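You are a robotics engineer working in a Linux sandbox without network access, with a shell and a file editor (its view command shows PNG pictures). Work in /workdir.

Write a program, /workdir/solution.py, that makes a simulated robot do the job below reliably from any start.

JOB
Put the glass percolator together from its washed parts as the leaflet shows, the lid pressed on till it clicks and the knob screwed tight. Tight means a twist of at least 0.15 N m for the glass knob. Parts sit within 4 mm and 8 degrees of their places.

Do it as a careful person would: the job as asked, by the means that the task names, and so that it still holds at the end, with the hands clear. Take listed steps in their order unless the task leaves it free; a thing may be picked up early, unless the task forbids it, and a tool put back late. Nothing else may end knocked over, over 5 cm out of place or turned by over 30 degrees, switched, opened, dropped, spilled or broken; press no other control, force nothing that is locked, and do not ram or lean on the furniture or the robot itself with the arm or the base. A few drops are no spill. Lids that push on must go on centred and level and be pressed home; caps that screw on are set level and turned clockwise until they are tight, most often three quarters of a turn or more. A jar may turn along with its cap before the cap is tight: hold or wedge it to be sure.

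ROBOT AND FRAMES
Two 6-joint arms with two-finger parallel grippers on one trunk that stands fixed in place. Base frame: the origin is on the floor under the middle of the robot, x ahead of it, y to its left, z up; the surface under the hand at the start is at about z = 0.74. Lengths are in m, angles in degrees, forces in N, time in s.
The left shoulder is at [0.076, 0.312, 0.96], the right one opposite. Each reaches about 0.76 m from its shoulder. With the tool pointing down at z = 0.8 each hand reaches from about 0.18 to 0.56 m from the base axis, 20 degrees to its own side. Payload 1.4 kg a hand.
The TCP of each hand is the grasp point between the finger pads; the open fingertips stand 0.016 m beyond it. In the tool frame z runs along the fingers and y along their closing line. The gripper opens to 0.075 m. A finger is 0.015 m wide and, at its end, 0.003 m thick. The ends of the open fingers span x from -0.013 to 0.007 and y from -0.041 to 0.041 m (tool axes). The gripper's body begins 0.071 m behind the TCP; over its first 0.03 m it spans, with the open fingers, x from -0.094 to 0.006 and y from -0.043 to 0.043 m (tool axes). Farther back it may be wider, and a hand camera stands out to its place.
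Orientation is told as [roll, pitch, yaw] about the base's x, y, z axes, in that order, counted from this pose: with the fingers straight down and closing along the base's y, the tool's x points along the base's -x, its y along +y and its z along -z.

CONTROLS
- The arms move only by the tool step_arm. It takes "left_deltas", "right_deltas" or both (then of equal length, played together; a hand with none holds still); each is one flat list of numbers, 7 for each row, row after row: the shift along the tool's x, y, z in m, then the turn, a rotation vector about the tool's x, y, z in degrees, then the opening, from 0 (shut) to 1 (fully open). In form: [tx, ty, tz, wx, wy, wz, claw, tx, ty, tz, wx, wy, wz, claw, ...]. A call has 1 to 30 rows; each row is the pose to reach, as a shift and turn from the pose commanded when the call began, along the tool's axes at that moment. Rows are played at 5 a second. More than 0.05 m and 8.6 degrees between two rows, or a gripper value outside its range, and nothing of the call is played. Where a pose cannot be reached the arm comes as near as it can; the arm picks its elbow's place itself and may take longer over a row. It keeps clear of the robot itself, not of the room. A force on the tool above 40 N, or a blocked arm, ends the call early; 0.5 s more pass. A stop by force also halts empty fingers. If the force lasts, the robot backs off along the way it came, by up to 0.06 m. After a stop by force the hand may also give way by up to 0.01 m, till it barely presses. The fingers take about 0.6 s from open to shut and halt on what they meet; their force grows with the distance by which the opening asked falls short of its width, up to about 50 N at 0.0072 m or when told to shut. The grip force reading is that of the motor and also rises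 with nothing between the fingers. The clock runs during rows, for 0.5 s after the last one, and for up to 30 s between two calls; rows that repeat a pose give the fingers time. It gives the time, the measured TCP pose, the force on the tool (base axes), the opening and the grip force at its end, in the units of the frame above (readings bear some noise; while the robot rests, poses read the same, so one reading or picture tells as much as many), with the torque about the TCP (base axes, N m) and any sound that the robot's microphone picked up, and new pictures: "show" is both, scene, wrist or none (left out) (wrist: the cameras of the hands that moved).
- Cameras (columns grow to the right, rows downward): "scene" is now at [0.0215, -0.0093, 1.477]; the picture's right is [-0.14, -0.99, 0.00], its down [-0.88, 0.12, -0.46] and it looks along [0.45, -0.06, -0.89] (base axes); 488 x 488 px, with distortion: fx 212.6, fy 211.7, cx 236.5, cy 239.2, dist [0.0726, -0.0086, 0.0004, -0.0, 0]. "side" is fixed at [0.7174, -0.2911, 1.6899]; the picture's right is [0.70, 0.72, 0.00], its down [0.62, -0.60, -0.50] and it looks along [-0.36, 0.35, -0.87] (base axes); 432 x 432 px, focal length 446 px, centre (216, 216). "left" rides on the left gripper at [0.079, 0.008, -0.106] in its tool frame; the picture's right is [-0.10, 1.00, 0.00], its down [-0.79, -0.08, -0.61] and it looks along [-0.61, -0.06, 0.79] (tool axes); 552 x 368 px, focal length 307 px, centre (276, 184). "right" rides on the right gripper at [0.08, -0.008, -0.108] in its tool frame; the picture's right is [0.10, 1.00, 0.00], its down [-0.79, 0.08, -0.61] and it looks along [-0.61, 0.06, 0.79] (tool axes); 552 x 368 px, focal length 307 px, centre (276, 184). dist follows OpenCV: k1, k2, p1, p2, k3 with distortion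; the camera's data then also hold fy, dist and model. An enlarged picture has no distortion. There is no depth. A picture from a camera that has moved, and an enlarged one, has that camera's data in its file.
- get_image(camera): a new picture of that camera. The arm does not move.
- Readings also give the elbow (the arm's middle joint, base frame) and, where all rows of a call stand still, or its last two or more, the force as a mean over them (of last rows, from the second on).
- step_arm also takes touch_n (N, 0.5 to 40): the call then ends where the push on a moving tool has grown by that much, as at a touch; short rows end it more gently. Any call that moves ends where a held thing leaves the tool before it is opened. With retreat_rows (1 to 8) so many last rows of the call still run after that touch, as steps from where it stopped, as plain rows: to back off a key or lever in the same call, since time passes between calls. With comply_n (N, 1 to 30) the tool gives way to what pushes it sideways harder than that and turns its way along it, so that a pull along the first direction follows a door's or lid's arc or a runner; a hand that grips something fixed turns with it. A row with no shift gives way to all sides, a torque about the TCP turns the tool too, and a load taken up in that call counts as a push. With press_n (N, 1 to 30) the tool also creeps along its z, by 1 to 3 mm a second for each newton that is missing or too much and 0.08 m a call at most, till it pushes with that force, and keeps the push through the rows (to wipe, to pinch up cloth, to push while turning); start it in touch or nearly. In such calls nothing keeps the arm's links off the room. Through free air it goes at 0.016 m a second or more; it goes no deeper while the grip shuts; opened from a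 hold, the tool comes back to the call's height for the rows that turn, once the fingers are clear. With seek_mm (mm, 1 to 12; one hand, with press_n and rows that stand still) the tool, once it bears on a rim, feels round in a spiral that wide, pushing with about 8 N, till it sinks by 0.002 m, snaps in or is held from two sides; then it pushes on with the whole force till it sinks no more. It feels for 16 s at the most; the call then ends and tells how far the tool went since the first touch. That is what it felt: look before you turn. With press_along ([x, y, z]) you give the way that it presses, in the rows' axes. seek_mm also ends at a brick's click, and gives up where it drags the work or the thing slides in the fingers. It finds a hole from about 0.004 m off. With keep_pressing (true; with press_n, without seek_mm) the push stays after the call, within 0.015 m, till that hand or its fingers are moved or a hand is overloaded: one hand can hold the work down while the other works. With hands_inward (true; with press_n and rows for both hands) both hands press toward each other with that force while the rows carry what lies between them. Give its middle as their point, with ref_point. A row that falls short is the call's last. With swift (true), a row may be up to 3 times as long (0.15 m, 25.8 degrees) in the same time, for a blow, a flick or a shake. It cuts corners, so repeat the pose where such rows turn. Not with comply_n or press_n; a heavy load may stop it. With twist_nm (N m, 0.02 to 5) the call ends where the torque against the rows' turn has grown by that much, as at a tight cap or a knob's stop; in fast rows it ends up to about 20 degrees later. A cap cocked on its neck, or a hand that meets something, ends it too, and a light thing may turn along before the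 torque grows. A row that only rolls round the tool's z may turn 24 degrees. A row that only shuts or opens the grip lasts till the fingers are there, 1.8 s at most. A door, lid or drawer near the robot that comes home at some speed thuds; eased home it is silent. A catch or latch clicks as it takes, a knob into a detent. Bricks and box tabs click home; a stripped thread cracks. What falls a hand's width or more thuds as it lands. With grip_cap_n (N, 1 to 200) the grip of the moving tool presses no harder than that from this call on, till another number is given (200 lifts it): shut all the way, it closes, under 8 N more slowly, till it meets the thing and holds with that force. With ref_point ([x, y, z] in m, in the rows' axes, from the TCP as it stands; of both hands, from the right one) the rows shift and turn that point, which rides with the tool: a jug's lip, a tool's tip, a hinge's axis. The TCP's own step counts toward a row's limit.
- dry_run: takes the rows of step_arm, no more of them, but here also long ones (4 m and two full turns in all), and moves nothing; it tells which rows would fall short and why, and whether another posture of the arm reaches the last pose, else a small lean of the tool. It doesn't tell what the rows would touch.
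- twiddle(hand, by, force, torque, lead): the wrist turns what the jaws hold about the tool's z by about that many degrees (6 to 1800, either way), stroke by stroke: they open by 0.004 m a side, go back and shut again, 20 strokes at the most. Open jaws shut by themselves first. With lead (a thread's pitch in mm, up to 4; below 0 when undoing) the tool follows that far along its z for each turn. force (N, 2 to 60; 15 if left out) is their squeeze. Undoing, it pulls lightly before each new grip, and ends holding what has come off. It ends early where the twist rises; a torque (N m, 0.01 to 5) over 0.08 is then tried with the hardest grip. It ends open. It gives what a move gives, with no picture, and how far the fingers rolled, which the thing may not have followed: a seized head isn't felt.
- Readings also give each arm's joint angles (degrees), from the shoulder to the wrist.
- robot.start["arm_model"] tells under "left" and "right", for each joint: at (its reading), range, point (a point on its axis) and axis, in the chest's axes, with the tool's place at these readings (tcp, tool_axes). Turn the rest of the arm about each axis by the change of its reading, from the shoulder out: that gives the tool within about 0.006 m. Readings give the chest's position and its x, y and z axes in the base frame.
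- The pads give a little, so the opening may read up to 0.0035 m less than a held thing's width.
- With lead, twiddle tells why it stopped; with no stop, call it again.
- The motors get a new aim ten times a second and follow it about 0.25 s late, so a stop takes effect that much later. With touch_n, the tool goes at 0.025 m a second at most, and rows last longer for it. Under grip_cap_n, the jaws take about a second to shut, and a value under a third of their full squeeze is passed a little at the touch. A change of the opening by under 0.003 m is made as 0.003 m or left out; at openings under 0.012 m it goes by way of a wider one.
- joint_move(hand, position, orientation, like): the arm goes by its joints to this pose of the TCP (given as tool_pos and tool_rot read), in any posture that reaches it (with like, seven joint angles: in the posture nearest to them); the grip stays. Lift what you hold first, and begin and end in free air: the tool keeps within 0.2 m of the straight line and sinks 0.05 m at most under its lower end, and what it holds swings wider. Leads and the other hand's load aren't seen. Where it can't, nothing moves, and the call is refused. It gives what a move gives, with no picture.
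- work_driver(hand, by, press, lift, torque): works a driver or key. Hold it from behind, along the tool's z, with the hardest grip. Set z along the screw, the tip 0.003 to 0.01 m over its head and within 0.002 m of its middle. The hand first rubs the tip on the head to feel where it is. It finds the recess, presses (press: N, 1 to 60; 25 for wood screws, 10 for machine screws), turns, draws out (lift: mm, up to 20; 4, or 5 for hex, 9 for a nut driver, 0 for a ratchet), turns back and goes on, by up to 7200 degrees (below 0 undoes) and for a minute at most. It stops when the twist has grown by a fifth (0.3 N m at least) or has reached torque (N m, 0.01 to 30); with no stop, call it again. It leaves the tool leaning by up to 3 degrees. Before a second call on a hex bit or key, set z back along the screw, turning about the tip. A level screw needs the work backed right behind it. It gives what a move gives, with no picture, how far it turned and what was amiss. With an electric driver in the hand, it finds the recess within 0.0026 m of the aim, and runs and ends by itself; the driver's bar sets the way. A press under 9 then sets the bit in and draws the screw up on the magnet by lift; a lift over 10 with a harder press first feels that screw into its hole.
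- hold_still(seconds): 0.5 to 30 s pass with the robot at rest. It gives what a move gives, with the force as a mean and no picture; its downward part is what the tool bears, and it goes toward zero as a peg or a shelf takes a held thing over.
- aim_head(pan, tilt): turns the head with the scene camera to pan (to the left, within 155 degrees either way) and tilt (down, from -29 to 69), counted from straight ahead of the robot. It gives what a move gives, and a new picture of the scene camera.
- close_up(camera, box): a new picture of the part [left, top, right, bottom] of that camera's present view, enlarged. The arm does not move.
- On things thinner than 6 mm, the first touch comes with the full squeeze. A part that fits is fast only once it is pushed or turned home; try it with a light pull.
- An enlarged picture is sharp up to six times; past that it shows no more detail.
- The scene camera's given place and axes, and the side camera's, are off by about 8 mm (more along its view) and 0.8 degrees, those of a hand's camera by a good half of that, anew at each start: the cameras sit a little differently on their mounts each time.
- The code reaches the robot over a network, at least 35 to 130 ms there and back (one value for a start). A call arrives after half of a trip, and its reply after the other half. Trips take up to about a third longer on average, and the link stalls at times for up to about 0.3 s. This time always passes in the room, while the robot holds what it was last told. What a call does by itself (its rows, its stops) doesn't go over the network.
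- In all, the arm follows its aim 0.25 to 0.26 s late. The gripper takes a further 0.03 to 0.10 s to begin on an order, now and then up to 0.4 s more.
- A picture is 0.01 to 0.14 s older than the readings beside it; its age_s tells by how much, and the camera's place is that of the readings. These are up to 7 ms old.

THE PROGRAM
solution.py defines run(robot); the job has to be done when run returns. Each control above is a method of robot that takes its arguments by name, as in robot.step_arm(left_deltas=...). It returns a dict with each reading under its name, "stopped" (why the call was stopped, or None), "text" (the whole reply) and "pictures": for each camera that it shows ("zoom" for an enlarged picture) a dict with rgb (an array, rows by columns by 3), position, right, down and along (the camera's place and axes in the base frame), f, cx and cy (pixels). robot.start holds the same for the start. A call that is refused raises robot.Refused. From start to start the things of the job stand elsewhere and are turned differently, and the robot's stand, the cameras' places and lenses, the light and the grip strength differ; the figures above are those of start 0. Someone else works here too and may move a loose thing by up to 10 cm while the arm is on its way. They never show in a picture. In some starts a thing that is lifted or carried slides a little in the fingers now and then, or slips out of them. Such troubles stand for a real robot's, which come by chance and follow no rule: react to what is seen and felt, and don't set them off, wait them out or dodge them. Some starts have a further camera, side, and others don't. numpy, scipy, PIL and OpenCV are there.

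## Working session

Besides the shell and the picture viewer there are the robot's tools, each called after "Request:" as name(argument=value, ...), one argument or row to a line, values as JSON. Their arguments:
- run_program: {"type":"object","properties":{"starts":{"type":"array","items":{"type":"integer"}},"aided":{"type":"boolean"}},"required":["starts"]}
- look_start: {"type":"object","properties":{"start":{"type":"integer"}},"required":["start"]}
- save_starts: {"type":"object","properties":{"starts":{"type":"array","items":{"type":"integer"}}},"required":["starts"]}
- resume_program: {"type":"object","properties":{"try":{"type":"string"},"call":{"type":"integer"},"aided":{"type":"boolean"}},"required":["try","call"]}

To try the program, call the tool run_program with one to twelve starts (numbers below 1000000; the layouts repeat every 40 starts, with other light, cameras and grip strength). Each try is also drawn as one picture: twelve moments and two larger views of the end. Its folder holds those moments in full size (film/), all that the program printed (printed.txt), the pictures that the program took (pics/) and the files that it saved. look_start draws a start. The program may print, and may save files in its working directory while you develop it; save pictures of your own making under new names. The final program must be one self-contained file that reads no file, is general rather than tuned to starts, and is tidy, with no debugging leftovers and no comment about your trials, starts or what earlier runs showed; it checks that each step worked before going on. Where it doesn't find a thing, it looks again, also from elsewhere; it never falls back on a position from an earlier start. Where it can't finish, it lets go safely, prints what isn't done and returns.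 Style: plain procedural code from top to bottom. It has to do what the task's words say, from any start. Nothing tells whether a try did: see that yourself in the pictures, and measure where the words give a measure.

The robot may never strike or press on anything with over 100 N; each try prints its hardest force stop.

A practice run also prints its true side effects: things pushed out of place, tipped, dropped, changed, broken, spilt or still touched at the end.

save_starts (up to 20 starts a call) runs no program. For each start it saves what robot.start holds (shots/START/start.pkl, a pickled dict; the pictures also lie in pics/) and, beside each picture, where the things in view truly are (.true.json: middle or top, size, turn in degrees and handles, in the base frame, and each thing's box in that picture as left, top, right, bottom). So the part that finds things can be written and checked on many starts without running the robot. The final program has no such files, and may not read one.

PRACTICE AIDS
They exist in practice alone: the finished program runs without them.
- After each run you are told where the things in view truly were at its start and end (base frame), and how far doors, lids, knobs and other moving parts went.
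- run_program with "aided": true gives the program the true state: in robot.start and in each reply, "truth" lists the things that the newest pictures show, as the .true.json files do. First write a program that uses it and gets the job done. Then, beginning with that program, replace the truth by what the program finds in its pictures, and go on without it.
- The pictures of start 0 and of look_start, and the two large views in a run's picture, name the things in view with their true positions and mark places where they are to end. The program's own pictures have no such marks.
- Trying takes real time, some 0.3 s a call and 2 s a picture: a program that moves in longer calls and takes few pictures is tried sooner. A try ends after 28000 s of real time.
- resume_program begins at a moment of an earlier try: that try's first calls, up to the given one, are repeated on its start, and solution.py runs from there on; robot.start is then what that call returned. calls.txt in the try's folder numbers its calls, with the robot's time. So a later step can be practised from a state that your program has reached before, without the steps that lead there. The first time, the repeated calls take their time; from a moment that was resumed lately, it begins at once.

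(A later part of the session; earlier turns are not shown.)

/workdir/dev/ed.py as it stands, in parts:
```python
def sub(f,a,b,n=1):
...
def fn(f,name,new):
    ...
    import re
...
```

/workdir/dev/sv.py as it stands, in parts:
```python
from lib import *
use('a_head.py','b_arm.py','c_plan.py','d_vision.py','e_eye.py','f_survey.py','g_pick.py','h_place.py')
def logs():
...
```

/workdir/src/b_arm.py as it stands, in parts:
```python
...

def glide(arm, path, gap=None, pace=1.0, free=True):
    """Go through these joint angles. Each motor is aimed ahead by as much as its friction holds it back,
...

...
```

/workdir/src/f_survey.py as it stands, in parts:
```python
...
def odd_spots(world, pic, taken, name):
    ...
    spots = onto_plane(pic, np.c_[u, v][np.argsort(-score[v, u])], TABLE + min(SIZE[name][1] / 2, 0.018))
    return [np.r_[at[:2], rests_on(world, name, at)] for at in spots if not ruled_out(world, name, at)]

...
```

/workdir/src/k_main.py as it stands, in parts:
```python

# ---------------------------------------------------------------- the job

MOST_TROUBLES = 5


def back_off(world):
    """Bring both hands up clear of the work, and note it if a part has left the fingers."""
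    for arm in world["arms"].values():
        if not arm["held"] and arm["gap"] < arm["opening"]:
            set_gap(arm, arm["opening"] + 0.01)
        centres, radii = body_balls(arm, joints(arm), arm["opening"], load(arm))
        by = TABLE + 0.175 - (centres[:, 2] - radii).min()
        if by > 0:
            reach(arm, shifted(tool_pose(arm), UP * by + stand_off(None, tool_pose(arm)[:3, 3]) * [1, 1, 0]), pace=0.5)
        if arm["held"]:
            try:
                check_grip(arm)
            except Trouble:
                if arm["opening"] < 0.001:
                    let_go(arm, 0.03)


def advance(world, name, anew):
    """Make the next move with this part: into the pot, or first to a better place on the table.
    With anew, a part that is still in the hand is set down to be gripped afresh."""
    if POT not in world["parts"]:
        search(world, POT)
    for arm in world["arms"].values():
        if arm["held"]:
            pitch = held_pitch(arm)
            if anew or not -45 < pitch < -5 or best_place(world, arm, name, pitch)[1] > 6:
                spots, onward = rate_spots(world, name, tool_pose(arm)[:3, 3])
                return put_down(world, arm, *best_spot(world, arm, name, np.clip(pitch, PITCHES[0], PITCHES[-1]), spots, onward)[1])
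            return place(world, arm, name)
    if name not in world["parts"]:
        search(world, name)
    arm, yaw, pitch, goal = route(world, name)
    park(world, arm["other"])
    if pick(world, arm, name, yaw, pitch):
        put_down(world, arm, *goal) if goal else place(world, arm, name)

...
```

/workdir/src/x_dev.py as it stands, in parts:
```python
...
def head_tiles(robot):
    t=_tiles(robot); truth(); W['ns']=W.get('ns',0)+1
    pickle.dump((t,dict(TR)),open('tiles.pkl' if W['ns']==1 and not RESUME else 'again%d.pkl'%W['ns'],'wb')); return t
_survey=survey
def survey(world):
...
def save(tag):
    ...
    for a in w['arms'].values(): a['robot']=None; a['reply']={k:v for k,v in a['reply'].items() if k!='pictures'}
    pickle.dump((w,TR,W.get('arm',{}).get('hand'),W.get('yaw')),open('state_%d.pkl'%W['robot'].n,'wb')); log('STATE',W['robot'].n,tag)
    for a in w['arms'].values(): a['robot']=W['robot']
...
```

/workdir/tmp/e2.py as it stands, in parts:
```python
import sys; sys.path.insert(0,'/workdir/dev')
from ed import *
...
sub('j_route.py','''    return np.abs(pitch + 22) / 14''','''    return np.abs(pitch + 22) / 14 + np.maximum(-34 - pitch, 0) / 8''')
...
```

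```bash
cd /workdir; cat > tmp/e3.py <<'E'
import sys; sys.path.insert(0,'/workdir/dev')
from ed import *
sub('f_survey.py','for at in spots if not ruled_out(world, name, at)]','for at in spots if misses(world, name, at) == 0]')
sub('f_survey.py','''                   if not ruled_out(world, name, at)]''','''                   if misses(world, name, at) < 2]''')
fn('f_survey.py','ruled_out','''
def misses(world, name, at):
    """How often a hand has looked for the part there in vain."""
    return sum(part == name and np.hypot(*(at - spot)[:2]) < 0.02 for part, spot in world["not at"])
''')
open('src/k_main.py','w').write('''

# ---------------------------------------------------------------- the job

MOST_TROUBLES = 8


def back_off(world):
    """Bring both hands up clear of the work, and note it if a part has left the fingers."""
    for arm in world["arms"].values():
        if not arm["held"] and arm["gap"] < arm["opening"] - 0.002:
            set_gap(arm, arm["opening"] + 0.01)
        centres, radii = body_balls(arm, joints(arm), arm["opening"], load(arm))
        by = TABLE + 0.18 - (centres[:, 2] - radii).min()
        if by > 0:
            goal = shifted(tool_pose(arm), stand_off(None, tool_pose(arm)[:3, 3]) * [1, 1, 0])
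            rises = inverse(arm, shifted(goal, np.outer(np.linspace(0, by, 9)[1:], UP)), joints(arm), 1.0)[0]
            glide(arm, rises, pace=0.5)
        if arm["blocked"]:
            take_up_aim(arm)
            world["margin"] += 0.003
        if arm["held"] and arm["opening"] < 0.001:
            let_go(arm, 0.03)


def hand_views(world):
    """Look at the table with the hands, beginning with the strip that the robot's own body hides from its head."""
    table = world["view"][0]["table"].copy()
    edge, last = np.rint((VIEW_HIGH[0] - np.array([0.26, 0.152])) * VIEW_SCALE).astype(int)
    table[edge:last] = table[edge]
    for x in (0.155, 0.38):
        for y in (0.16, 0.44, -0.16, -0.44):
            arm = world["arms"]["left" if y > 0 else "right"]
            corners = np.array([[x + dx, y + dy, TABLE] for dy in (-0.15, 0, 0.15) for dx in (0, 0.13)])
            goals = [frame(attitude(0, pitch), [x + ahead, y, 0.94]) for pitch in (15, 0) for ahead in (0.07, 0.1)]
            park(world, arm["other"])
            travel(world, arm, vantage(world, arm, goals, corners, 0, 0.01), 0.01)
            tiles = [snap(arm, corners[:4], 0.02), snap(arm, corners[2:], 0.02), snap(arm, corners + [0.13, 0, 0], 0.02)]
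            yield from_above(tiles, table)


def fell_into_place(world, name):
    """Look whether a part that has left the fingers has ended up where it belongs."""
    costs = place_costs(world, name)
    arm = world["arms"][min(costs, key=lambda hand: costs[hand].min())]
    pitch = PLACE_PITCHES[costs[arm["hand"]].argmin()]
    yaw = best_place(world, arm, name, pitch)[0]
    park(world, arm["other"])
    come_to_pot(world, arm, [frame(attitude(yaw, pitch), world["parts"][POT][:3, 3] + UP * 0.21)], 0.05)
    world["stack"][name] = upright(UP * PLACE[name][2])
    if name == RING:
        seat_ring(world, arm, yaw, pitch)
    elif see_stacked(world, arm, name, (0.0015, 0.0015, 0.005, 2, 2, 20 if name == SPRING else 0.01)) < GOOD[name]:
        del world["stack"][name]
    return name in world["stack"]


def search(world, name):
    """Find a part that the head camera has not made out: it may have tipped over, be hidden, or have fallen into the pot."""
    spots = odd_spots(world, *world["view"], name) if name in TIPPED else []
    if not spots and name == world["lifted"] != LID:
        world["lifted"] = None
        if fell_into_place(world, name):
            return
    for pic in () if spots else hand_views(world):
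        found, taken = find_parts(dict(world, parts={}), pic, loose_parts(world))
        if name in found:
            world["parts"][name] = found[name]
            world["rough"].add(name)
            return
        spots += odd_spots(world, pic, taken, name)[:1] if name in TIPPED else []
    if not spots:
        world["not at"] = []
        raise Trouble("the %s is nowhere to be seen" % name)
    world["parts"][name] = upright(spots[0])
    world["rough"].add(name)


def advance(world, name, anew):
    """Make the next move with this part: into the pot, or first to a better place on the table.
    With anew, a part that is still in the hand is set down to be gripped afresh."""
    if POT not in world["parts"]:
        return search(world, POT)
    for arm in world["arms"].values():
        if arm["held"]:
            pitch = held_pitch(arm)
            if anew or not -45 < pitch < -5 or best_place(world, arm, name, pitch)[1] > 6:
                spots, onward = rate_spots(world, name, tool_pose(arm)[:3, 3])
                return put_down(world, arm, *best_spot(world, arm, name, np.clip(pitch, PITCHES[0], PITCHES[-1]), spots, onward)[1])
            return place(world, arm, name)
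    if name not in world["parts"]:
        return search(world, name)
    arm, yaw, pitch, goal = route(world, name)
    park(world, arm["other"])
    if pick(world, arm, name, yaw, pitch):
        put_down(world, arm, *goal) if goal else place(world, arm, name)


def finish_step(world, name):
    """Go on with one part till it is in its place. After any trouble, back off and look at everything again."""
    troubles, stale = 0, False
    for _ in range(3 * MOST_TROUBLES):
        try:
            if stale:
                back_off(world)
                survey(world)
                stale = False
            if name not in world["stack"]:
                advance(world, name, troubles % 2 == 0)
            if name in world["stack"]:
                return screw_knob(world) if name == KNOB else None
        except Trouble as trouble:
            print("%s: %s" % (name, trouble))
            troubles, stale = troubles + 1, True
            if troubles == MOST_TROUBLES:
                break
    raise Trouble("the %s could not be fitted" % name)
''')
sub('b_arm.py','def glide(arm,','''def take_up_aim(arm):
    """After a row that fell short, where the motors are aimed is not known. A move by the joints sets it afresh."""
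    robot, hand, reply = arm["robot"], arm["hand"], arm["reply"]
    arm["blocked"] = False
    try:
        reply = robot.joint_move(hand=hand, position=reply[hand + "_tool_pos"], orientation=reply[hand + "_tool_rot"],
                                 like=reply[hand + "_joint angles"])
    except robot.Refused:
        return
    arm["aim"] = arm["q"]
    note_reading(arm, reply)


def glide(arm,''')
sub('x_dev.py',"pickle.dump((t,dict(TR)),open(","pickle.dump(([{k:p[k] for k in ('rgb','camera','f','centre','free')} for p in t],dict(TR)),open(")
sub('x_dev.py',"pickle.dump((w,TR,W","pickle.dump((dict(w,view=None),TR,W")
sub('x_dev.py',"_survey=survey","""_fa=from_above
def from_above(tiles,table=None):
    p=_fa(tiles,table)
    if table is not None:
        W['nh']=W.get('nh',0)+1; pickle.dump(([{k:p[k] for k in ('rgb','camera','f','centre','free')} for p in tiles],dict(TR),table),open('hand%d.pkl'%W['nh'],'wb')); log('  hand view',W['robot'].n,p['camera'][:3,3])
    return p
_lt=look_tipped
def look_tipped(arm,name,at,aside):
    r=_lt(arm,name,at,aside); PICS.append(('tipped %s %.2f'%(name,r[1]),overlay(MODELS[name],r[0],W['pic']))); log('  tipped',name,'s%.2f'%r[1],'at',r[0][:3,3]*1000,'axis',r[0][:3,2]); return r
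_survey=survey""")
E
python3 tmp/e3.py; cat > dev/o7.py <<'E'
from sv import *
def load_tiles(f):
    d=pickle.load(open(f,'rb')); return [t if "camera" in t else prepare(t) for t in d[0]],d[1]
if __name__=='__main__':
  os.system('rm -f /workdir/tmp/w*.pkl')
  for s in list(logs())+['/workdir/runs/030_start12/again%d.pkl'%k for k in (7,)]:
    if isinstance(s,int): w,TR=world_of(s)
    else:
        tiles,TR=load_tiles(s); w={'arms':{},'stack':{STEM:upright(UP*0.004),SPRING:upright(UP*0.062)},'not at':[],'margin':0.016}; map_table(w,from_above(tiles))
    print(s,'missing',[n for n in SIZE if n not in w['parts']],'spring',(1000*(w['parts'][SPRING]-tpose(TR,SPRING))[:2,3]).round() if SPRING in w['parts'] else '',{n.split()[1]:[(1000*(a-tpose(TR,SPRING if isinstance(s,int) else COLLAR)[:3,3]))[:2].round().tolist() for a in odd_spots(w,*w['view'],n)] for n in (SPRING,COLLAR,KNOB,BASKET)},flush=True)
E
python3 dev/o7.py
```

```text
4 missing [] spring [15.  6.] {'spring': [[15.0, 6.0], [-42.0, -259.0], [-33.0, -281.0], [-170.0, -153.0], [-107.0, -151.0], [-47.0, -316.0], [32.0, -364.0], [-175.0, -48.0], [-106.0, -116.0], [-175.0, 11.0], [-47.0, -336.0]], 'collar': [[18.0, 6.0], [-40.0, -260.0], [71.0, -377.0], [22.0, -517.0], [-10.0, -294.0], [61.0, -390.0], [-30.0, -282.0], [56.0, -417.0], [38.0, -367.0], [-24.0, -326.0], [-44.0, -312.0], [-84.0, -270.0], [15.0, 38.0], [-139.0, -12.0], [-234.0, -522.0], [-80.0, -239.0], [-37.0, -360.0], [1.0, 57.0], [-98.0, -316.0], [-63.0, -332.0], [-60.0, -207.0], [-86.0, -195.0], [-69.0, -309.0], [-82.0, -225.0], [-233.0, -327.0], [-234.0, -702.0], [-234.0, -686.0], [-230.0, 236.0]], 'knob': [[4.0, 2.0], [-94.0, -285.0], [-98.0, -308.0], [-73.0, -322.0], [-26.0, -332.0], [-42.0, -281.0]], 'basket': [[-93.0, -305.0], [2.0, -0.0]]}
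1 missing [] spring [2. 5.] {'spring': [[2.0, 5.0], [-10.0, -4.0], [183.0, -270.0], [113.0, -285.0], [-86.0, -43.0], [-18.0, -23.0], [-36.0, -148.0], [-86.0, -144.0]], 'collar': [[186.0, -269.0], [5.0, 7.0], [479.0, -944.0], [467.0, -933.0], [479.0, -928.0], [107.0, -261.0], [114.0, -284.0], [37.0, -347.0], [112.0, -545.0], [138.0, -361.0], [9.0, -296.0], [139.0, -246.0], [9.0, -348.0], [-43.0, -2.0], [480.0, -45.0], [-2.0, -317.0], [-225.0, 130.0], [102.0, -361.0], [23.0, -323.0]], 'knob': [[464.0, -926.0], [-5.0, -2.0], [28.0, -341.0], [-0.0, -316.0], [-1.0, -334.0], [175.0, -272.0]], 'basket': [[5.0, -333.0], [458.0, -923.0]]}
14 missing [] spring [9. 8.] {'spring': [[9.0, 8.0], [44.0, -402.0], [-291.0, -873.0], [-303.0, 155.0], [-292.0, -700.0], [-150.0, -184.0], [-66.0, -314.0], [412.0, -705.0]], 'collar': [[418.0, -706.0], [44.0, -407.0], [13.0, 11.0], [425.0, -978.0], [351.0, -810.0], [-267.0, 157.0], [314.0, -891.0], [-253.0, -874.0], [409.0, -965.0], [317.0, -844.0], [424.0, -957.0], [323.0, -830.0], [-290.0, -876.0], [-302.0, 157.0], [-261.0, -292.0], [-260.0, -345.0], [-265.0, -17.0], [-265.0, 39.0], [-257.0, -563.0], [-266.0, 88.0], [-264.0, -81.0], [-258.0, -462.0], [-263.0, -136.0], [-261.0, -242.0], [-258.0, -507.0], [-259.0, -410.0], [-264.0, -62.0], [-150.0, -346.0], [-254.0, -767.0], [-256.0, -617.0], [-255.0, -718.0], [-255.0, -672.0], [-291.0, -812.0], [-297.0, -296.0], [-295.0, -425.0], [-294.0, -490.0], [-294.0, -554.0], [-292.0, -683.0], [-293.0, -618.0], [-291.0, -748.0], [-296.0, -361.0], [-299.0, -103.0], [-298.0, -167.0], [-297.0, -231.0], [-301.0, 90.0], [-300.0, -39.0], [-300.0, 26.0], [-297.0, -188.0], [-297.0, -197.0], [-297.0, -196.0], [-297.0, -196.0], [-297.0, -195.0], [-297.0, -194.0], [-297.0, -193.0], [-297.0, -192.0], [-297.0, -192.0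], [-297.0, -191.0], [-297.0, -190.0], [-297.0, -189.0], [-297.0, -189.0], [-298.0, -126.0], [-297.0, -187.0], [-297.0, -186.0], [-297.0, -186.0], [-297.0, -267.0], [-297.0, -266.0], [-297.0, -265.0], [-297.0, -264.0], [-297.0, -264.0], [-295.0, -394.0], [-295.0, -393.0], [-295.0, -392.0], [-298.0, -123.0], [-298.0, -134.0], [-300.0, -2.0], [-298.0, -132.0], [-298.0, -131.0], [-298.0, -131.0], [-298.0, -130.0], [-298.0, -129.0], [-298.0, -128.0], [-298.0, -127.0], [-298.0, -125.0], [-298.0, -124.0], [-298.0, -124.0], [-297.0, -261.0], [-298.0, -122.0], [-298.0, -121.0], [-298.0, -121.0], [-297.0, -251.0], [-297.0, -202.0], [-297.0, -202.0], [-297.0, -201.0], [-297.0, -200.0], [-297.0, -199.0], [-297.0, -199.0], [-297.0, -198.0], [-296.0, -328.0], [-296.0, -325.0], [-296.0, -324.0], [-296.0, -323.0], [-294.0, -453.0], [-294.0, -452.0], [-294.0, -452.0], [-294.0, -451.0], [-296.0, -319.0], [-296.0, -319.0], [-296.0, -318.0], [-296.0, -317.0], [-296.0, -329.0], [-296.0, -325.0], [-296.0, -327.0], [-296.0, -326.0], [-296.0, -314.0], [-295.0, -396.0], [-295.0, -395.0], [-295.0, -394.0], [-296.0, -322.0], [-296.0, -322.0], [-296.0, -321.0], [-296.0, -320.0], [-295.0, -391.0], [-297.0, -252.0], [-297.0, -260.0], [-297.0, -260.0], [-297.0, -259.0], [-297.0, -258.0], [-297.0, -257.0], [-297.0, -185.0], [-297.0, -267.0], [-297.0, -255.0], [-297.0, -254.0], [-297.0, -254.0], [-297.0, -253.0], [-298.0, -134.0], [-297.0, -251.0], [-297.0, -263.0], [-297.0, -262.0], [-297.0, -250.0], [-297.0, -249.0], [-296.0, -332.0], [-296.0, -331.0], [-296.0, -330.0], [-296.0, -329.0], [-297.0, -257.0], [-297.0, -256.0], [-301.0, 127.0], [-290.0, -844.0], [-290.0, -843.0], [-290.0, -842.0], [-290.0, -831.0], [-290.0, -830.0], [-290.0, -829.0], [-290.0, -839.0], [-290.0, -838.0], [-290.0, -838.0], [-290.0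, -837.0], [-290.0, -836.0], [-301.0, 126.0], [-290.0, -845.0], [-301.0, 128.0], [-301.0, 129.0], [-301.0, 129.0], [-290.0, -833.0], [-290.0, -832.0], [-290.0, -832.0], [-300.0, 4.0], [-300.0, -7.0], [-300.0, -7.0], [-300.0, -6.0], [-300.0, -5.0], [-300.0, -9.0], [-301.0, 119.0], [-301.0, 120.0], [-301.0, 121.0], [-301.0, 122.0], [-301.0, 123.0], [-301.0, 123.0], [-301.0, 124.0], [-301.0, 125.0], [-301.0, 126.0], [-291.0, -702.0], [-291.0, -765.0], [-300.0, -4.0], [-290.0, -842.0], [-290.0, -841.0], [-290.0, -840.0], [-291.0, -768.0], [-291.0, -767.0], [-291.0, -767.0], [-291.0, -766.0], [-290.0, -835.0], [-290.0, -835.0], [-290.0, -834.0], [-290.0, -845.0], [-299.0, -60.0], [-299.0, -70.0], [-299.0, -69.0], [-299.0, -67.0], [-299.0, -66.0], [-299.0, -66.0], [-299.0, -65.0], [-299.0, -64.0], [-299.0, -63.0], [-299.0, -62.0], [-299.0, -62.0], [-298.0, -133.0], [-299.0, -61.0], [-299.0, -71.0], [-299.0, -59.0], [-299.0, -59.0], [-299.0, -58.0], [-299.0, -57.0], [-299.0, -56.0], [-298.0, -127.0], [-298.0, -138.0], [-298.0, -137.0], [-298.0, -137.0], [-298.0, -136.0], [-298.0, -135.0], [-299.0, -68.0], [-300.0, -4.0], [-300.0, -3.0], [-299.0, -74.0], [-300.0, -1.0], [-300.0, -1.0], [-300.0, 0.0], [-300.0, 1.0], [-300.0, 2.0], [-300.0, 3.0], [-300.0, 3.0], [-299.0, -69.0], [-295.0, -390.0], [-300.0, 5.0], [-300.0, 6.0], [-300.0, 6.0], [-300.0, 7.0], [-300.0, 8.0], [-300.0, 9.0], [-290.0, -847.0], [-290.0, -846.0], [-299.0, -73.0], [-299.0, -72.0], [-299.0, -72.0], [-292.0, -636.0], [-292.0, -644.0], [-291.0, -774.0], [-292.0, -642.0], [-292.0, -641.0], [-292.0, -640.0], [-292.0, -640.0], [-292.0, -639.0], [-292.0, -638.0], [-292.0, -637.0], [-292.0, -649.0], [-292.0, -637.0], [-292.0, -644.0], [-291.0, -718.0], [-291.0, -718.0], [-291.0, -717.0], [-291.0, -716.0], [-291.0, -715.0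], [-292.0, -643.0], [-301.0, 130.0], [-291.0, -707.0], [-291.0, -706.0], [-291.0, -705.0], [-291.0, -705.0], [-291.0, -772.0], [-293.0, -579.0], [-292.0, -650.0], [-293.0, -578.0], [-293.0, -577.0], [-293.0, -576.0], [-295.0, -390.0], [-293.0, -575.0], [-293.0, -574.0], [-293.0, -573.0], [-291.0, -774.0], [-291.0, -773.0], [-291.0, -704.0], [-291.0, -771.0], [-291.0, -770.0], [-291.0, -770.0], [-291.0, -769.0], [-291.0, -780.0], [-292.0, -648.0], [-292.0, -647.0], [-292.0, -647.0], [-292.0, -646.0], [-292.0, -645.0], [-300.0, 65.0], [-300.0, 58.0], [-300.0, 70.0], [-300.0, 58.0], [-300.0, 59.0], [-300.0, 60.0], [-300.0, 61.0], [-300.0, 61.0], [-300.0, 62.0], [-300.0, 63.0], [-300.0, -8.0], [-300.0, 64.0], [-300.0, 57.0], [-300.0, 66.0], [-300.0, 67.0], [-300.0, 68.0], [-300.0, 68.0], [-300.0, 69.0], [-300.0, 71.0], [-300.0, 71.0], [-300.0, 72.0], [-300.0, 73.0], [-300.0, -10.0], [-291.0, -778.0], [-291.0, -703.0], [-291.0, -702.0], [-291.0, -701.0], [-291.0, -700.0], [-291.0, -783.0], [-291.0, -782.0], [-291.0, -781.0], [-291.0, -709.0], [-291.0, -708.0], [-291.0, -780.0], [-291.0, -779.0], [-293.0, -575.0], [-291.0, -777.0], [-291.0, -777.0], [-291.0, -776.0], [-291.0, -775.0], [-300.0, 64.0], [-301.0, 131.0], [-301.0, 132.0], [-301.0, 132.0], [-300.0, 55.0], [-300.0, 56.0], [-294.0, -443.0], [-295.0, -381.0], [-295.0, -381.0], [-295.0, -380.0], [-295.0, -379.0], [-294.0, -450.0], [-294.0, -449.0], [-294.0, -449.0], [-294.0, -448.0], [-294.0, -459.0], [-294.0, -459.0], [-294.0, -458.0], [-294.0, -457.0], [-294.0, -454.0], [-294.0, -442.0], [-293.0, -572.0], [-292.0, -653.0], [-292.0, -653.0], [-292.0, -652.0], [-292.0, -651.0], [-292.0, -650.0], [-294.0, -521.0], [-294.0, -520.0], [-294.0, -520.0], [-294.0, -447.0], [-294.0, -510.0], [-295.0, -389.0], [-295.0, -388.0],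 [-296.0, -316.0], [-296.0, -316.0], [-296.0, -315.0], [-295.0, -384.0], [-295.0, -383.0], [-295.0, -382.0], [-294.0, -513.0], [-294.0, -512.0], [-294.0, -511.0], [-294.0, -510.0], [-293.0, -581.0], [-295.0, -378.0], [-294.0, -461.0], [-294.0, -460.0], [-295.0, -387.0], [-295.0, -387.0], [-295.0, -386.0], [-295.0, -385.0], [-295.0, -384.0], [-294.0, -456.0], [-294.0, -455.0], [-294.0, -455.0], [-291.0, -711.0], [-294.0, -507.0], [-294.0, -519.0], [-294.0, -518.0], [-294.0, -517.0], [-294.0, -517.0], [-294.0, -516.0], [-291.0, -715.0], [-291.0, -714.0], [-291.0, -713.0], [-291.0, -712.0], [-291.0, -712.0], [-293.0, -572.0], [-293.0, -585.0], [-291.0, -710.0], [-291.0, -709.0], [-293.0, -579.0], [-293.0, -589.0], [-293.0, -588.0], [-293.0, -588.0], [-293.0, -587.0], [-293.0, -586.0], [-293.0, -585.0], [-294.0, -508.0], [-293.0, -580.0], [-293.0, -582.0], [-294.0, -446.0], [-293.0, -582.0], [-293.0, -583.0], [-293.0, -584.0], [-294.0, -446.0], [-294.0, -445.0], [-294.0, -444.0], [-294.0, -515.0], [-294.0, -514.0], [-294.0, -514.0], [-294.0, -525.0], [-294.0, -524.0], [-294.0, -523.0], [-294.0, -523.0], [-294.0, -522.0], [-294.0, -509.0], [11.0, -364.0], [-262.0, -205.0], [-58.0, -281.0], [68.0, -345.0], [6.0, -259.0], [-118.0, -42.0], [-42.0, -348.0], [-64.0, -314.0], [-25.0, -348.0], [69.0, -276.0], [-47.0, -312.0], [-209.0, -541.0], [419.0, -835.0], [9.0, -381.0]], 'knob': [[409.0, -957.0], [1.0, 1.0], [-288.0, -862.0], [-275.0, 144.0], [-261.0, -862.0], [-299.0, 144.0], [303.0, -872.0], [332.0, -807.0], [-289.0, -738.0], [-291.0, -610.0], [-290.0, -674.0], [-295.0, -293.0], [-292.0, -484.0], [-293.0, -419.0], [-292.0, -547.0], [-288.0, -801.0], [-294.0, -356.0], [-296.0, -165.0], [-295.0, -228.0], [-297.0, -102.0], [-299.0, 89.0], [-298.0, 26.0], [-298.0, -38.0], [-268.0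, -344.0], [-269.0, -294.0], [-273.0, -22.0], [-273.0, 33.0], [-272.0, -70.0], [-272.0, -84.0], [-271.0, -140.0], [-267.0, -408.0], [-267.0, -456.0], [-274.0, 66.0], [-266.0, -507.0], [-270.0, -259.0], [-263.0, -715.0], [-264.0, -617.0], [-262.0, -764.0], [-264.0, -668.0], [-270.0, -208.0], [-261.0, -812.0], [407.0, -702.0], [38.0, -406.0], [-56.0, -274.0]], 'basket': [[-293.0, 134.0], [-282.0, -852.0], [-292.0, 30.0], [-292.0, -9.0], [-292.0, -33.0], [-291.0, -99.0], [-290.0, -132.0], [-289.0, -288.0], [-288.0, -352.0], [-287.0, -415.0], [-287.0, -402.0], [-286.0, -477.0], [-286.0, -520.0], [-289.0, -189.0], [-289.0, -228.0], [-285.0, -608.0], [-284.0, -625.0], [-283.0, -731.0], [-284.0, -668.0], [404.0, -956.0], [323.0, -808.0], [297.0, -866.0], [-2.0, -6.0]]}
18 missing [] spring [-1. -4.] {'spring': [[-1.0, -4.0], [-81.0, -102.0], [-200.0, 525.0], [73.0, 292.0], [-57.0, -152.0]], 'collar': [[6.0, -3.0], [-198.0, 530.0], [-56.0, -153.0], [-81.0, -102.0], [-114.0, -78.0], [-135.0, -82.0], [-104.0, -109.0], [44.0, 273.0], [-29.0, -233.0], [-133.0, -55.0], [-78.0, -17.0], [-213.0, 302.0], [148.0, -268.0]], 'knob': [[0.0, -3.0], [-133.0, -75.0], [-91.0, -111.0]], 'basket': [[-136.0, -71.0]]}
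5 missing [] spring [-6. -3.] {'spring': [[-6.0, -3.0], [-61.0, -462.0], [-85.0, -440.0], [-107.0, -191.0]], 'collar': [[-3.0, -1.0], [-16.0, -11.0], [-45.0, -419.0], [-108.0, -390.0], [-61.0, -462.0], [75.0, -562.0], [-84.0, -439.0], [-36.0, -469.0], [-125.0, -479.0], [-124.0, -422.0], [-24.0, -501.0], [-123.0, -460.0], [-63.0, -50.0], [-82.0, -506.0], [-107.0, -449.0], [-43.0, -495.0], [-263.0, -786.0], [18.0, -134.0], [-14.0, -433.0], [-97.0, -475.0]], 'knob': [[-16.0, -11.0], [-33.0, -492.0], [-122.0, -463.0], [-36.0, -474.0], [-93.0, -494.0], [-50.0, -412.0]], 'basket': [[-119.0, -470.0], [-39.0, -482.0], [-20.0, -12.0]]}
7 missing [] spring [2. 2.] {'spring': [[2.0, 2.0], [198.0, -322.0], [231.0, -195.0], [230.0, -120.0], [584.0, -591.0], [145.0, -232.0]], 'collar': [[2.0, 4.0], [589.0, -593.0], [194.0, -330.0], [580.0, -873.0], [567.0, -860.0], [-95.0, -748.0], [581.0, -854.0], [242.0, -119.0], [156.0, -124.0], [183.0, -152.0], [191.0, -212.0], [232.0, -195.0], [166.0, -236.0], [110.0, -184.0], [224.0, -272.0], [58.0, -415.0], [134.0, -257.0], [163.0, -278.0], [176.0, -178.0], [121.0, -210.0], [102.0, 56.0], [205.0, -194.0], [94.0, -229.0], [132.0, -184.0], [95.0, -205.0], [113.0, -249.0], [130.0, -225.0]], 'knob': [[567.0, -852.0], [-98.0, -733.0], [-3.0, 0.0], [96.0, -207.0], [577.0, -588.0], [123.0, -247.0], [191.0, -324.0]], 'basket': [[561.0, -849.0], [99.0, -220.0], [-102.0, -728.0]]}
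9 missing [] spring [ -7. -15.] {'spring': [[-7.0, -15.0], [340.0, 64.0]], 'collar': [[-3.0, -12.0], [351.0, -841.0], [340.0, -832.0], [351.0, -826.0], [345.0, 66.0], [-26.0, -293.0], [-99.0, -222.0], [-78.0, -287.0], [-136.0, -272.0], [-65.0, -292.0], [-149.0, -263.0], [-89.0, -166.0], [-155.0, -238.0], [-169.0, 25.0], [-153.0, -292.0], [-201.0, -79.0], [-336.0, 154.0], [-116.0, -196.0], [-40.0, -214.0]], 'knob': [[337.0, -825.0], [-15.0, -19.0], [-151.0, -266.0], [-113.0, -227.0]], 'basket': [[332.0, -822.0], [-22.0, -22.0]]}
0 missing ['brass collar'] spring [23. -7.] {'spring': [[23.0, -7.0], [-110.0, -749.0], [589.0, -860.0], [-99.0, 251.0]], 'collar': [[25.0, -2.0], [594.0, -877.0], [488.0, -792.0], [530.0, -711.0], [579.0, -862.0], [-64.0, 253.0], [-73.0, -752.0], [595.0, -856.0], [492.0, -744.0], [-109.0, -751.0], [-98.0, 253.0], [-67.0, -111.0], [-68.0, -276.0], [-67.0, -183.0], [-69.0, -342.0], [-69.0, -328.0], [-65.0, 35.0], [-64.0, 110.0], [-66.0, -28.0], [-64.0, 132.0], [-64.0, 178.0], [-70.0, -423.0], [-67.0, -71.0], [-65.0, 69.0], [-71.0, -460.0], [-68.0, -208.0], [-72.0, -693.0], [-71.0, -608.0], [-71.0, -591.0], [-71.0, -562.0], [-71.0, -532.0], [-102.0, -59.0], [-101.0, 17.0], [-100.0, 168.0], [-100.0, 93.0], [-105.0, -361.0], [-104.0, -285.0], [-103.0, -210.0], [-103.0, -134.0], [-108.0, -664.0], [-107.0, -588.0], [-106.0, -512.0], [-106.0, -436.0], [-105.0, -410.0], [-105.0, -404.0], [-105.0, -405.0], [-105.0, -406.0], [-105.0, -407.0], [-105.0, -407.0], [-105.0, -408.0], [-105.0, -409.0], [-105.0, -410.0], [-105.0, -404.0], [-105.0, -411.0], [-105.0, -412.0], [-105.0, -413.0], [-105.0, -413.0], [-105.0, -414.0], [-105.0, -415.0], [-105.0, -416.0], [-105.0, -417.0], [-105.0, -403.0], [-105.0, -402.0], [-105.0, -401.0], [-105.0, -400.0], [-105.0, -400.0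], [-105.0, -399.0], [-105.0, -398.0], [-105.0, -397.0], [-105.0, -397.0], [-105.0, -396.0], [-105.0, -395.0], [-105.0, -394.0], [-105.0, -394.0], [-105.0, -393.0], [-105.0, -392.0], [-106.0, -474.0], [-106.0, -487.0], [-106.0, -486.0], [-106.0, -484.0], [-106.0, -483.0], [-106.0, -482.0], [-106.0, -482.0], [-106.0, -481.0], [-106.0, -480.0], [-106.0, -479.0], [-106.0, -478.0], [-106.0, -478.0], [-106.0, -477.0], [-106.0, -476.0], [-106.0, -475.0], [-106.0, -475.0], [-105.0, -391.0], [-106.0, -473.0], [-106.0, -472.0], [-106.0, -472.0], [-106.0, -471.0], [-106.0, -470.0], [-106.0, -469.0], [-106.0, -469.0], [-106.0, -468.0], [-106.0, -467.0], [-106.0, -466.0], [-106.0, -548.0], [-106.0, -465.0], [-105.0, -419.0], [-105.0, -418.0], [-105.0, -417.0], [-104.0, -320.0], [-104.0, -321.0], [-104.0, -319.0], [-104.0, -318.0], [-104.0, -317.0], [-104.0, -316.0], [-104.0, -316.0], [-104.0, -315.0], [-103.0, -187.0], [-103.0, -186.0], [-103.0, -267.0], [-103.0, -267.0], [-103.0, -266.0], [-103.0, -265.0], [-103.0, -264.0], [-103.0, -264.0], [-104.0, -322.0], [-104.0, -319.0], [-103.0, -262.0], [-103.0, -261.0], [-103.0, -261.0], [-103.0, -260.0], [-103.0, -259.0], [-103.0, -258.0], [-103.0, -258.0], [-104.0, -314.0], [-103.0, -256.0], [-103.0, -255.0], [-103.0, -254.0], [-103.0, -254.0], [-103.0, -253.0], [-103.0, -252.0], [-104.0, -334.0], [-105.0, -391.0], [-105.0, -390.0], [-104.0, -343.0], [-104.0, -342.0], [-104.0, -342.0], [-104.0, -341.0], [-104.0, -340.0], [-104.0, -339.0], [-103.0, -257.0], [-104.0, -339.0], [-104.0, -338.0], [-104.0, -337.0], [-104.0, -336.0], [-104.0, -336.0], [-104.0, -335.0], [-106.0, -488.0], [-104.0, -333.0], [-104.0, -332.0], [-104.0, -332.0], [-104.0, -331.0], [-104.0, -330.0], [-104.0, -329.0], [-104.0, -329.0], [-104.0, -328.0], [-104.0, -327.0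], [-104.0, -326.0], [-104.0, -326.0], [-104.0, -325.0], [-104.0, -324.0], [-104.0, -323.0], [-104.0, -323.0], [-107.0, -641.0], [-108.0, -694.0], [-108.0, -693.0], [-107.0, -638.0], [-107.0, -638.0], [-107.0, -637.0], [-107.0, -636.0], [-108.0, -693.0], [-107.0, -646.0], [-107.0, -645.0], [-107.0, -644.0], [-107.0, -632.0], [-107.0, -631.0], [-107.0, -631.0], [-107.0, -630.0], [-107.0, -641.0], [-108.0, -695.0], [-107.0, -640.0], [-107.0, -639.0], [-107.0, -626.0], [-107.0, -625.0], [-107.0, -625.0], [-107.0, -624.0], [-107.0, -635.0], [-107.0, -634.0], [-107.0, -634.0], [-107.0, -633.0], [-99.0, 194.0], [-99.0, 195.0], [-99.0, 196.0], [-99.0, 197.0], [-107.0, -629.0], [-108.0, -707.0], [-108.0, -722.0], [-100.0, 139.0], [-108.0, -717.0], [-108.0, -716.0], [-108.0, -715.0], [-108.0, -715.0], [-108.0, -714.0], [-108.0, -713.0], [-108.0, -712.0], [-108.0, -712.0], [-108.0, -711.0], [-108.0, -710.0], [-108.0, -709.0], [-108.0, -709.0], [-108.0, -708.0], [-107.0, -628.0], [-108.0, -706.0], [-108.0, -706.0], [-108.0, -705.0], [-108.0, -704.0], [-108.0, -703.0], [-108.0, -702.0], [-108.0, -702.0], [-108.0, -701.0], [-108.0, -700.0], [-108.0, -699.0], [-108.0, -699.0], [-108.0, -698.0], [-108.0, -697.0], [-108.0, -696.0], [-108.0, -696.0], [-106.0, -544.0], [-106.0, -557.0], [-106.0, -556.0], [-106.0, -542.0], [-106.0, -553.0], [-106.0, -553.0], [-106.0, -552.0], [-106.0, -551.0], [-106.0, -550.0], [-106.0, -550.0], [-106.0, -549.0], [-106.0, -491.0], [-106.0, -547.0], [-106.0, -547.0], [-106.0, -546.0], [-106.0, -545.0], [-106.0, -558.0], [-106.0, -543.0], [-106.0, -543.0], [-106.0, -485.0], [-106.0, -485.0], [-106.0, -541.0], [-106.0, -495.0], [-106.0, -494.0], [-106.0, -493.0], [-106.0, -492.0], [-106.0, -491.0], [-107.0, -618.0], [-107.0, -618.0], [-106.0, -490.0], [-106.0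, -489.0], [-106.0, -488.0], [-106.0, -569.0], [-107.0, -628.0], [-107.0, -627.0], [-106.0, -567.0], [-106.0, -566.0], [-107.0, -623.0], [-107.0, -622.0], [-107.0, -621.0], [-107.0, -621.0], [-107.0, -620.0], [-107.0, -619.0], [-106.0, -562.0], [-106.0, -561.0], [-106.0, -560.0], [-107.0, -617.0], [-106.0, -570.0], [-100.0, 139.0], [-106.0, -569.0], [-106.0, -568.0], [-106.0, -556.0], [-106.0, -555.0], [-106.0, -554.0], [-106.0, -566.0], [-106.0, -565.0], [-106.0, -564.0], [-106.0, -563.0], [-106.0, -563.0], [-107.0, -644.0], [-107.0, -643.0], [-107.0, -642.0], [-106.0, -560.0], [-106.0, -559.0], [-100.0, 52.0], [-100.0, 51.0], [-100.0, 40.0], [-100.0, 41.0], [-100.0, 41.0], [-100.0, 42.0], [-100.0, 43.0], [-100.0, 57.0], [-99.0, 186.0], [-99.0, 187.0], [-99.0, 187.0], [-99.0, 188.0], [-99.0, 189.0], [-99.0, 190.0], [-99.0, 191.0], [-100.0, 64.0], [-100.0, 51.0], [-100.0, 53.0], [-100.0, 54.0], [-100.0, 54.0], [-100.0, 55.0], [-100.0, 56.0], [-100.0, 57.0], [-100.0, 115.0], [-100.0, 58.0], [-100.0, 59.0], [-100.0, 60.0], [-100.0, 61.0], [-100.0, 61.0], [-100.0, 62.0], [-100.0, 63.0], [-100.0, 120.0], [-101.0, -17.0], [-101.0, -18.0], [-101.0, -30.0], [-101.0, -29.0], [-101.0, -28.0], [-101.0, -27.0], [-101.0, -13.0], [-101.0, -12.0], [-100.0, 116.0], [-100.0, 116.0], [-100.0, 117.0], [-100.0, 118.0], [-100.0, 119.0], [-100.0, 119.0], [-100.0, 38.0], [-100.0, 39.0], [-100.0, 121.0], [-101.0, -17.0], [-101.0, -16.0], [-101.0, -15.0], [-101.0, -14.0], [-101.0, -14.0], [-100.0, 44.0], [-100.0, 44.0], [-100.0, 45.0], [-100.0, 35.0], [-100.0, 35.0], [-100.0, 36.0], [-100.0, 37.0], [-100.0, 38.0], [-100.0, 50.0], [-100.0, 127.0], [-108.0, -720.0], [-108.0, -719.0], [-108.0, -719.0], [-99.0, 210.0], [-99.0, 210.0], [-99.0, 211.0], [-99.0, 212.0], [-108.0, -718.0], [-100.0, 122.0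], [-100.0, 122.0], [-100.0, 123.0], [-100.0, 124.0], [-100.0, 125.0], [-100.0, 126.0], [-100.0, 126.0], [-108.0, -721.0], [-100.0, 128.0], [-100.0, 129.0], [-100.0, 129.0], [-100.0, 130.0], [-100.0, 131.0], [-100.0, 132.0], [-100.0, 132.0], [-100.0, 133.0], [-100.0, 134.0], [-100.0, 135.0], [-100.0, 135.0], [-100.0, 136.0], [-100.0, 137.0], [-100.0, 138.0], [-99.0, 207.0], [-100.0, 110.0], [-100.0, 111.0], [-100.0, 112.0], [-100.0, 113.0], [-100.0, 113.0], [-100.0, 114.0], [-99.0, 200.0], [-99.0, 201.0], [-99.0, 202.0], [-99.0, 203.0], [-99.0, 191.0], [-99.0, 192.0], [-99.0, 193.0], [-99.0, 194.0], [-99.0, 207.0], [-103.0, -263.0], [-99.0, 208.0], [-99.0, 209.0], [-99.0, 197.0], [-99.0, 198.0], [-99.0, 199.0], [-99.0, 200.0], [-99.0, 213.0], [-99.0, 213.0], [-99.0, 214.0], [-99.0, 215.0], [-99.0, 204.0], [-99.0, 204.0], [-99.0, 205.0], [-99.0, 206.0], [-103.0, -180.0], [-103.0, -193.0], [-103.0, -192.0], [-103.0, -178.0], [-103.0, -177.0], [-103.0, -176.0], [-103.0, -176.0], [-102.0, -93.0], [-102.0, -92.0], [-102.0, -92.0], [-102.0, -91.0], [-103.0, -172.0], [-103.0, -171.0], [-103.0, -170.0], [-103.0, -170.0], [-103.0, -181.0], [-103.0, -182.0], [-103.0, -180.0], [-103.0, -179.0], [-103.0, -166.0], [-103.0, -165.0], [-103.0, -164.0], [-103.0, -163.0], [-103.0, -175.0], [-103.0, -174.0], [-103.0, -173.0], [-103.0, -173.0], [-102.0, -115.0], [-102.0, -114.0], [-102.0, -113.0], [-102.0, -112.0], [-103.0, -250.0], [-103.0, -251.0], [-103.0, -248.0], [-103.0, -248.0], [-103.0, -247.0], [-103.0, -246.0], [-103.0, -245.0], [-102.0, -117.0], [-102.0, -116.0], [-102.0, -115.0], [-103.0, -242.0], [-103.0, -241.0], [-103.0, -241.0], [-103.0, -240.0], [-103.0, -239.0], [-103.0, -251.0], [-101.0, -20.0], [-103.0, -249.0], [-103.0, -191.0], [-103.0, -190.0], [-103.0, -189.0], [-103.0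, -189.0], [-103.0, -188.0], [-103.0, -245.0], [-103.0, -244.0], [-103.0, -243.0], [-103.0, -186.0], [-103.0, -185.0], [-103.0, -184.0], [-103.0, -183.0], [-103.0, -183.0], [-101.0, -30.0], [-102.0, -99.0], [-102.0, -98.0], [-102.0, -98.0], [-102.0, -97.0], [-101.0, -38.0], [-101.0, -37.0], [-101.0, -37.0], [-100.0, 46.0], [-100.0, 47.0], [-100.0, 48.0], [-100.0, 48.0], [-100.0, 49.0], [-101.0, -33.0], [-101.0, -32.0], [-101.0, -31.0], [-103.0, -168.0], [-101.0, -41.0], [-101.0, -40.0], [-101.0, -40.0], [-101.0, -39.0], [-101.0, -27.0], [-101.0, -26.0], [-101.0, -25.0], [-101.0, -24.0], [-101.0, -36.0], [-101.0, -35.0], [-101.0, -34.0], [-101.0, -34.0], [-101.0, -21.0], [-101.0, -19.0], [-101.0, -23.0], [-102.0, -110.0], [-102.0, -111.0], [-102.0, -111.0], [-102.0, -100.0], [-102.0, -101.0], [-102.0, -102.0], [-102.0, -102.0], [-101.0, -21.0], [-101.0, -22.0], [-102.0, -89.0], [-101.0, -24.0], [-102.0, -106.0], [-102.0, -107.0], [-102.0, -108.0], [-102.0, -108.0], [-103.0, -167.0], [-103.0, -167.0], [-103.0, -169.0], [-102.0, -96.0], [-102.0, -95.0], [-102.0, -95.0], [-102.0, -94.0], [-102.0, -88.0], [-102.0, -89.0], [-102.0, -90.0], [-102.0, -103.0], [-102.0, -104.0], [-102.0, -109.0], [-102.0, -105.0], [-102.0, -105.0], [72.0, -208.0], [118.0, -226.0], [299.0, -424.0], [156.0, 122.0], [147.0, -246.0], [249.0, -267.0], [122.0, -267.0], [604.0, 9.0], [196.0, -202.0]], 'knob': [[579.0, -855.0], [509.0, -706.0], [478.0, -769.0], [-107.0, -739.0], [-96.0, 241.0], [19.0, -10.0], [-72.0, 241.0], [-81.0, -739.0], [-98.0, 84.0], [-99.0, 9.0], [-100.0, -66.0], [-101.0, -140.0], [-101.0, -215.0], [-98.0, 158.0], [-102.0, -289.0], [-104.0, -438.0], [-106.0, -663.0], [-105.0, -588.0], [-104.0, -513.0], [-103.0, -364.0], [-77.0, -274.0], [-76.0, -184.0], [116.0, -233.0], [-74.0, 29.0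], [-75.0, -111.0], [-77.0, -340.0], [-74.0, -34.0], [-73.0, 106.0], [-72.0, 172.0], [-78.0, -419.0], [-76.0, -206.0], [-79.0, -463.0], [-80.0, -602.0], [-80.0, -670.0], [-80.0, -689.0], [-80.0, -632.0]], 'basket': [[-90.0, 231.0], [-100.0, -729.0], [-95.0, -229.0], [-95.0, -156.0], [-96.0, -294.0], [-93.0, -7.0], [-94.0, -88.0], [-92.0, 152.0], [-92.0, 77.0], [-92.0, 49.0], [-97.0, -364.0], [-98.0, -451.0], [-98.0, -512.0], [-99.0, -589.0], [-100.0, -661.0], [574.0, -854.0], [120.0, -239.0], [500.0, -707.0], [471.0, -763.0]]}
< truncated lines 9-18 >
...4.0, 6.0], [-194.0, -30.0], [-194.0, -30.0], [-194.0, -29.0], [-194.0, -28.0], [-194.0, -27.0], [-194.0, -39.0], [-194.0, -38.0], [-194.0, -46.0], [-194.0, -52.0], [-194.0, -63.0], [-194.0, -62.0], [-194.0, -62.0], [-194.0, -49.0], [-194.0, -48.0], [-194.0, -47.0], [-194.0, -46.0], [-194.0, -76.0], [-194.0, -57.0], [-194.0, -56.0], [-194.0, -56.0], [-194.0, 6.0], [-194.0, 7.0], [-194.0, 8.0], [-194.0, 9.0], [-194.0, 9.0], [-194.0, -66.0], [-194.0, -122.0], [-194.0, -121.0], [-194.0, -121.0], [-194.0, -120.0], [-194.0, -119.0], [-194.0, -130.0], [-194.0, -130.0], [-194.0, -129.0], [-194.0, -67.0], [-194.0, -135.0], [-194.0, -65.0], [-194.0, -65.0], [-194.0, -64.0], [-194.0, -44.0], [-194.0, -75.0], [-194.0, -74.0], [-194.0, -110.0], [-194.0, -109.0], [-194.0, -93.0], [-194.0, -99.0], [-194.0, -98.0], [-194.0, -134.0], [-194.0, -134.0], [-194.0, -133.0], [-194.0, -132.0], [-194.0, -131.0], [-194.0, -94.0], [-194.0, -75.0], [-194.0, -92.0], [-194.0, -128.0], [-194.0, -127.0], [-194.0, -127.0], [-194.0, -126.0], [-194.0, -125.0], [-194.0, -137.0], [-194.0, -136.0], [-194.0, -51.0], [-194.0, -95.0], [-194.0, -106.0], [-194.0, -105.0], [-194.0, -104.0], [-194.0, -108.0], [-194.0, -42.0], [-194.0, -41.0], [-194.0, -40.0], [-194.0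, -39.0], [-194.0, -43.0], [-194.0, -50.0], [-194.0, -49.0], [-194.0, -85.0], [-194.0, -85.0], [-194.0, -84.0], [-194.0, -83.0], [-194.0, -82.0], [-194.0, -45.0], [-194.0, -103.0], [-194.0, -108.0], [-194.0, -107.0], [-194.0, -69.0], [-194.0, -69.0], [-194.0, -68.0], [-194.0, -104.0], [-194.0, -102.0], [-194.0, -101.0], [-194.0, -101.0], [-194.0, -95.0], [-194.0, -96.0], [-194.0, -112.0], [-194.0, -97.0], [-194.0, -111.0], [-194.0, -98.0], [-194.0, -111.0], [52.0, -435.0], [87.0, -468.0], [128.0, -550.0], [95.0, -598.0], [36.0, -462.0], [23.0, -416.0], [1.0, -98.0], [82.0, -403.0], [60.0, -491.0], [29.0, -491.0], [60.0, -393.0], [118.0, -447.0]], 'knob': [[457.0, -956.0], [-2.0, 7.0], [-140.0, -932.0], [-193.0, -757.0], [-170.0, -757.0], [-192.0, 213.0], [-167.0, 212.0], [-193.0, -611.0], [-193.0, -612.0], [-193.0, -612.0], [-170.0, -642.0], [-170.0, -581.0], [-193.0, -271.0], [-193.0, -703.0], [-193.0, -501.0], [-193.0, -520.0], [-193.0, -557.0], [-193.0, -465.0], [-193.0, -426.0], [-192.0, -232.0], [-192.0, -173.0], [-193.0, -354.0], [-192.0, -96.0], [-192.0, -118.0], [-192.0, -82.0], [-192.0, -27.0], [-192.0, -0.0], [-192.0, 37.0], [-192.0, 175.0], [-192.0, 175.0], [-192.0, 174.0], [-192.0, 176.0], [-192.0, 157.0], [-192.0, 157.0], [-192.0, 156.0], [-192.0, 155.0], [-192.0, 154.0], [-192.0, 154.0], [-192.0, 153.0], [-192.0, 152.0], [-192.0, 151.0], [-192.0, 150.0], [-192.0, 150.0], [-192.0, 149.0], [-192.0, 173.0], [-192.0, 171.0], [-192.0, 172.0], [-192.0, 172.0], [-192.0, 170.0], [-192.0, 159.0], [-192.0, 160.0], [-192.0, 160.0], [-192.0, 161.0], [-192.0, 162.0], [-192.0, 163.0], [-192.0, 163.0], [-192.0, 164.0], [-192.0, 165.0], [-192.0, 166.0], [-192.0, 166.0], [-192.0, 167.0], [-192.0, 168.0], [-192.0, 169.0], [-192.0, 169.0], [-192.0, 121.0], [-192.0, 120.0], [-192.0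, 120.0], [-192.0, 119.0], [-192.0, 118.0], [-192.0, 117.0], [-192.0, 117.0], [-192.0, 116.0], [-192.0, 115.0], [-192.0, 114.0], [-192.0, 114.0], [-192.0, 113.0], [-192.0, 112.0], [-192.0, 111.0], [-192.0, 110.0], [-192.0, 134.0], [-192.0, 133.0], [-192.0, 132.0], [-192.0, 132.0], [-192.0, 131.0], [-192.0, 130.0], [-192.0, 129.0], [-192.0, 129.0], [-192.0, 128.0], [-192.0, 127.0], [-192.0, 126.0], [-192.0, 126.0], [-192.0, 125.0], [-192.0, 124.0], [-192.0, 123.0], [-192.0, 123.0], [-192.0, 122.0], [-192.0, 109.0], [-192.0, 108.0], [-192.0, 107.0], [-192.0, 107.0], [-192.0, 106.0], [-192.0, 105.0], [-192.0, 104.0], [-192.0, 104.0], [-192.0, 103.0], [-192.0, 102.0], [-192.0, 101.0], [-192.0, 101.0], [-192.0, 148.0], [-192.0, 147.0], [-192.0, 147.0], [-192.0, 158.0], [-192.0, 146.0], [-192.0, 135.0], [-192.0, 135.0], [-192.0, 136.0], [-192.0, 137.0], [-192.0, 138.0], [-192.0, 138.0], [-192.0, 139.0], [-192.0, 140.0], [-192.0, 141.0], [-192.0, 141.0], [-192.0, 142.0], [-192.0, 143.0], [-192.0, 144.0], [-192.0, 144.0], [-192.0, 145.0], [-192.0, 73.0], [-192.0, 72.0], [-192.0, 71.0], [-192.0, 70.0], [-192.0, 77.0], [-192.0, 77.0], [-192.0, 78.0], [-192.0, 79.0], [-192.0, 80.0], [-192.0, 80.0], [-192.0, 81.0], [-192.0, 82.0], [-192.0, 83.0], [-192.0, 83.0], [-192.0, 84.0], [-192.0, 98.0], [-192.0, 110.0], [-192.0, 98.0], [-192.0, 99.0], [-192.0, 100.0], [-192.0, 97.0], [-192.0, 96.0], [-192.0, 95.0], [-192.0, 95.0], [-192.0, 91.0], [-192.0, 90.0], [-192.0, 89.0], [-192.0, 89.0], [-192.0, 94.0], [-192.0, 93.0], [-192.0, 92.0], [-192.0, 92.0], [-192.0, 74.0], [-192.0, 74.0], [-192.0, 75.0], [-192.0, 76.0], [-192.0, 64.0], [-192.0, 65.0], [-192.0, 66.0], [-192.0, 67.0], [-192.0, 67.0], [-192.0, 68.0], [-192.0, 69.0], [-192.0, 70.0], [-192.0, 88.0], [-192.0, 87.0], [-192.0, 86.0],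 [-192.0, 85.0], [-192.0, 61.0], [-192.0, 62.0], [-192.0, 63.0], [-192.0, 64.0], [-192.0, 86.0], [-168.0, -197.0], [-168.0, -126.0], [-168.0, -108.0], [-169.0, -259.0], [-168.0, -215.0], [-169.0, -378.0], [-169.0, -297.0], [-167.0, 54.0], [-170.0, -445.0], [-169.0, -336.0], [-167.0, 22.0], [-168.0, -22.0], [-167.0, 121.0], [-170.0, -536.0], [36.0, -471.0]], 'basket': [[-187.0, -748.0], [-186.0, 203.0], [-187.0, -620.0], [-186.0, -216.0], [-186.0, -239.0], [-187.0, -440.0], [-187.0, -272.0], [-186.0, -127.0], [453.0, -954.0], [-136.0, -935.0], [36.0, -483.0], [-6.0, 7.0]]}
/workdir/runs/030_start12/again7.pkl missing ['pump stem', 'basket spring', 'brass collar'] spring  {'spring': [[-344.0, -774.0], [-92.0, -258.0], [-33.0, -261.0], [-313.0, -810.0], [-253.0, -13.0]], 'collar': [[311.0, -823.0], [-313.0, -812.0], [20.0, 6.0], [-343.0, -778.0], [4.0, 14.0], [-209.0, -284.0], [22.0, -290.0], [-91.0, -258.0], [-86.0, -208.0], [67.0, -122.0], [-98.0, -235.0], [-50.0, -270.0], [-253.0, -430.0], [-274.0, -436.0], [-366.0, -530.0], [-255.0, 131.0], [-29.0, -264.0], [-37.0, -290.0], [5.0, -208.0], [-16.0, -300.0], [-47.0, -191.0], [-229.0, -433.0]], 'knob': [[4.0, 7.0], [-335.0, -775.0], [299.0, -813.0], [-61.0, -273.0], [-100.0, -211.0], [-104.0, -247.0]], 'basket': [[-332.0, -775.0], [1.0, 6.0]]}
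```

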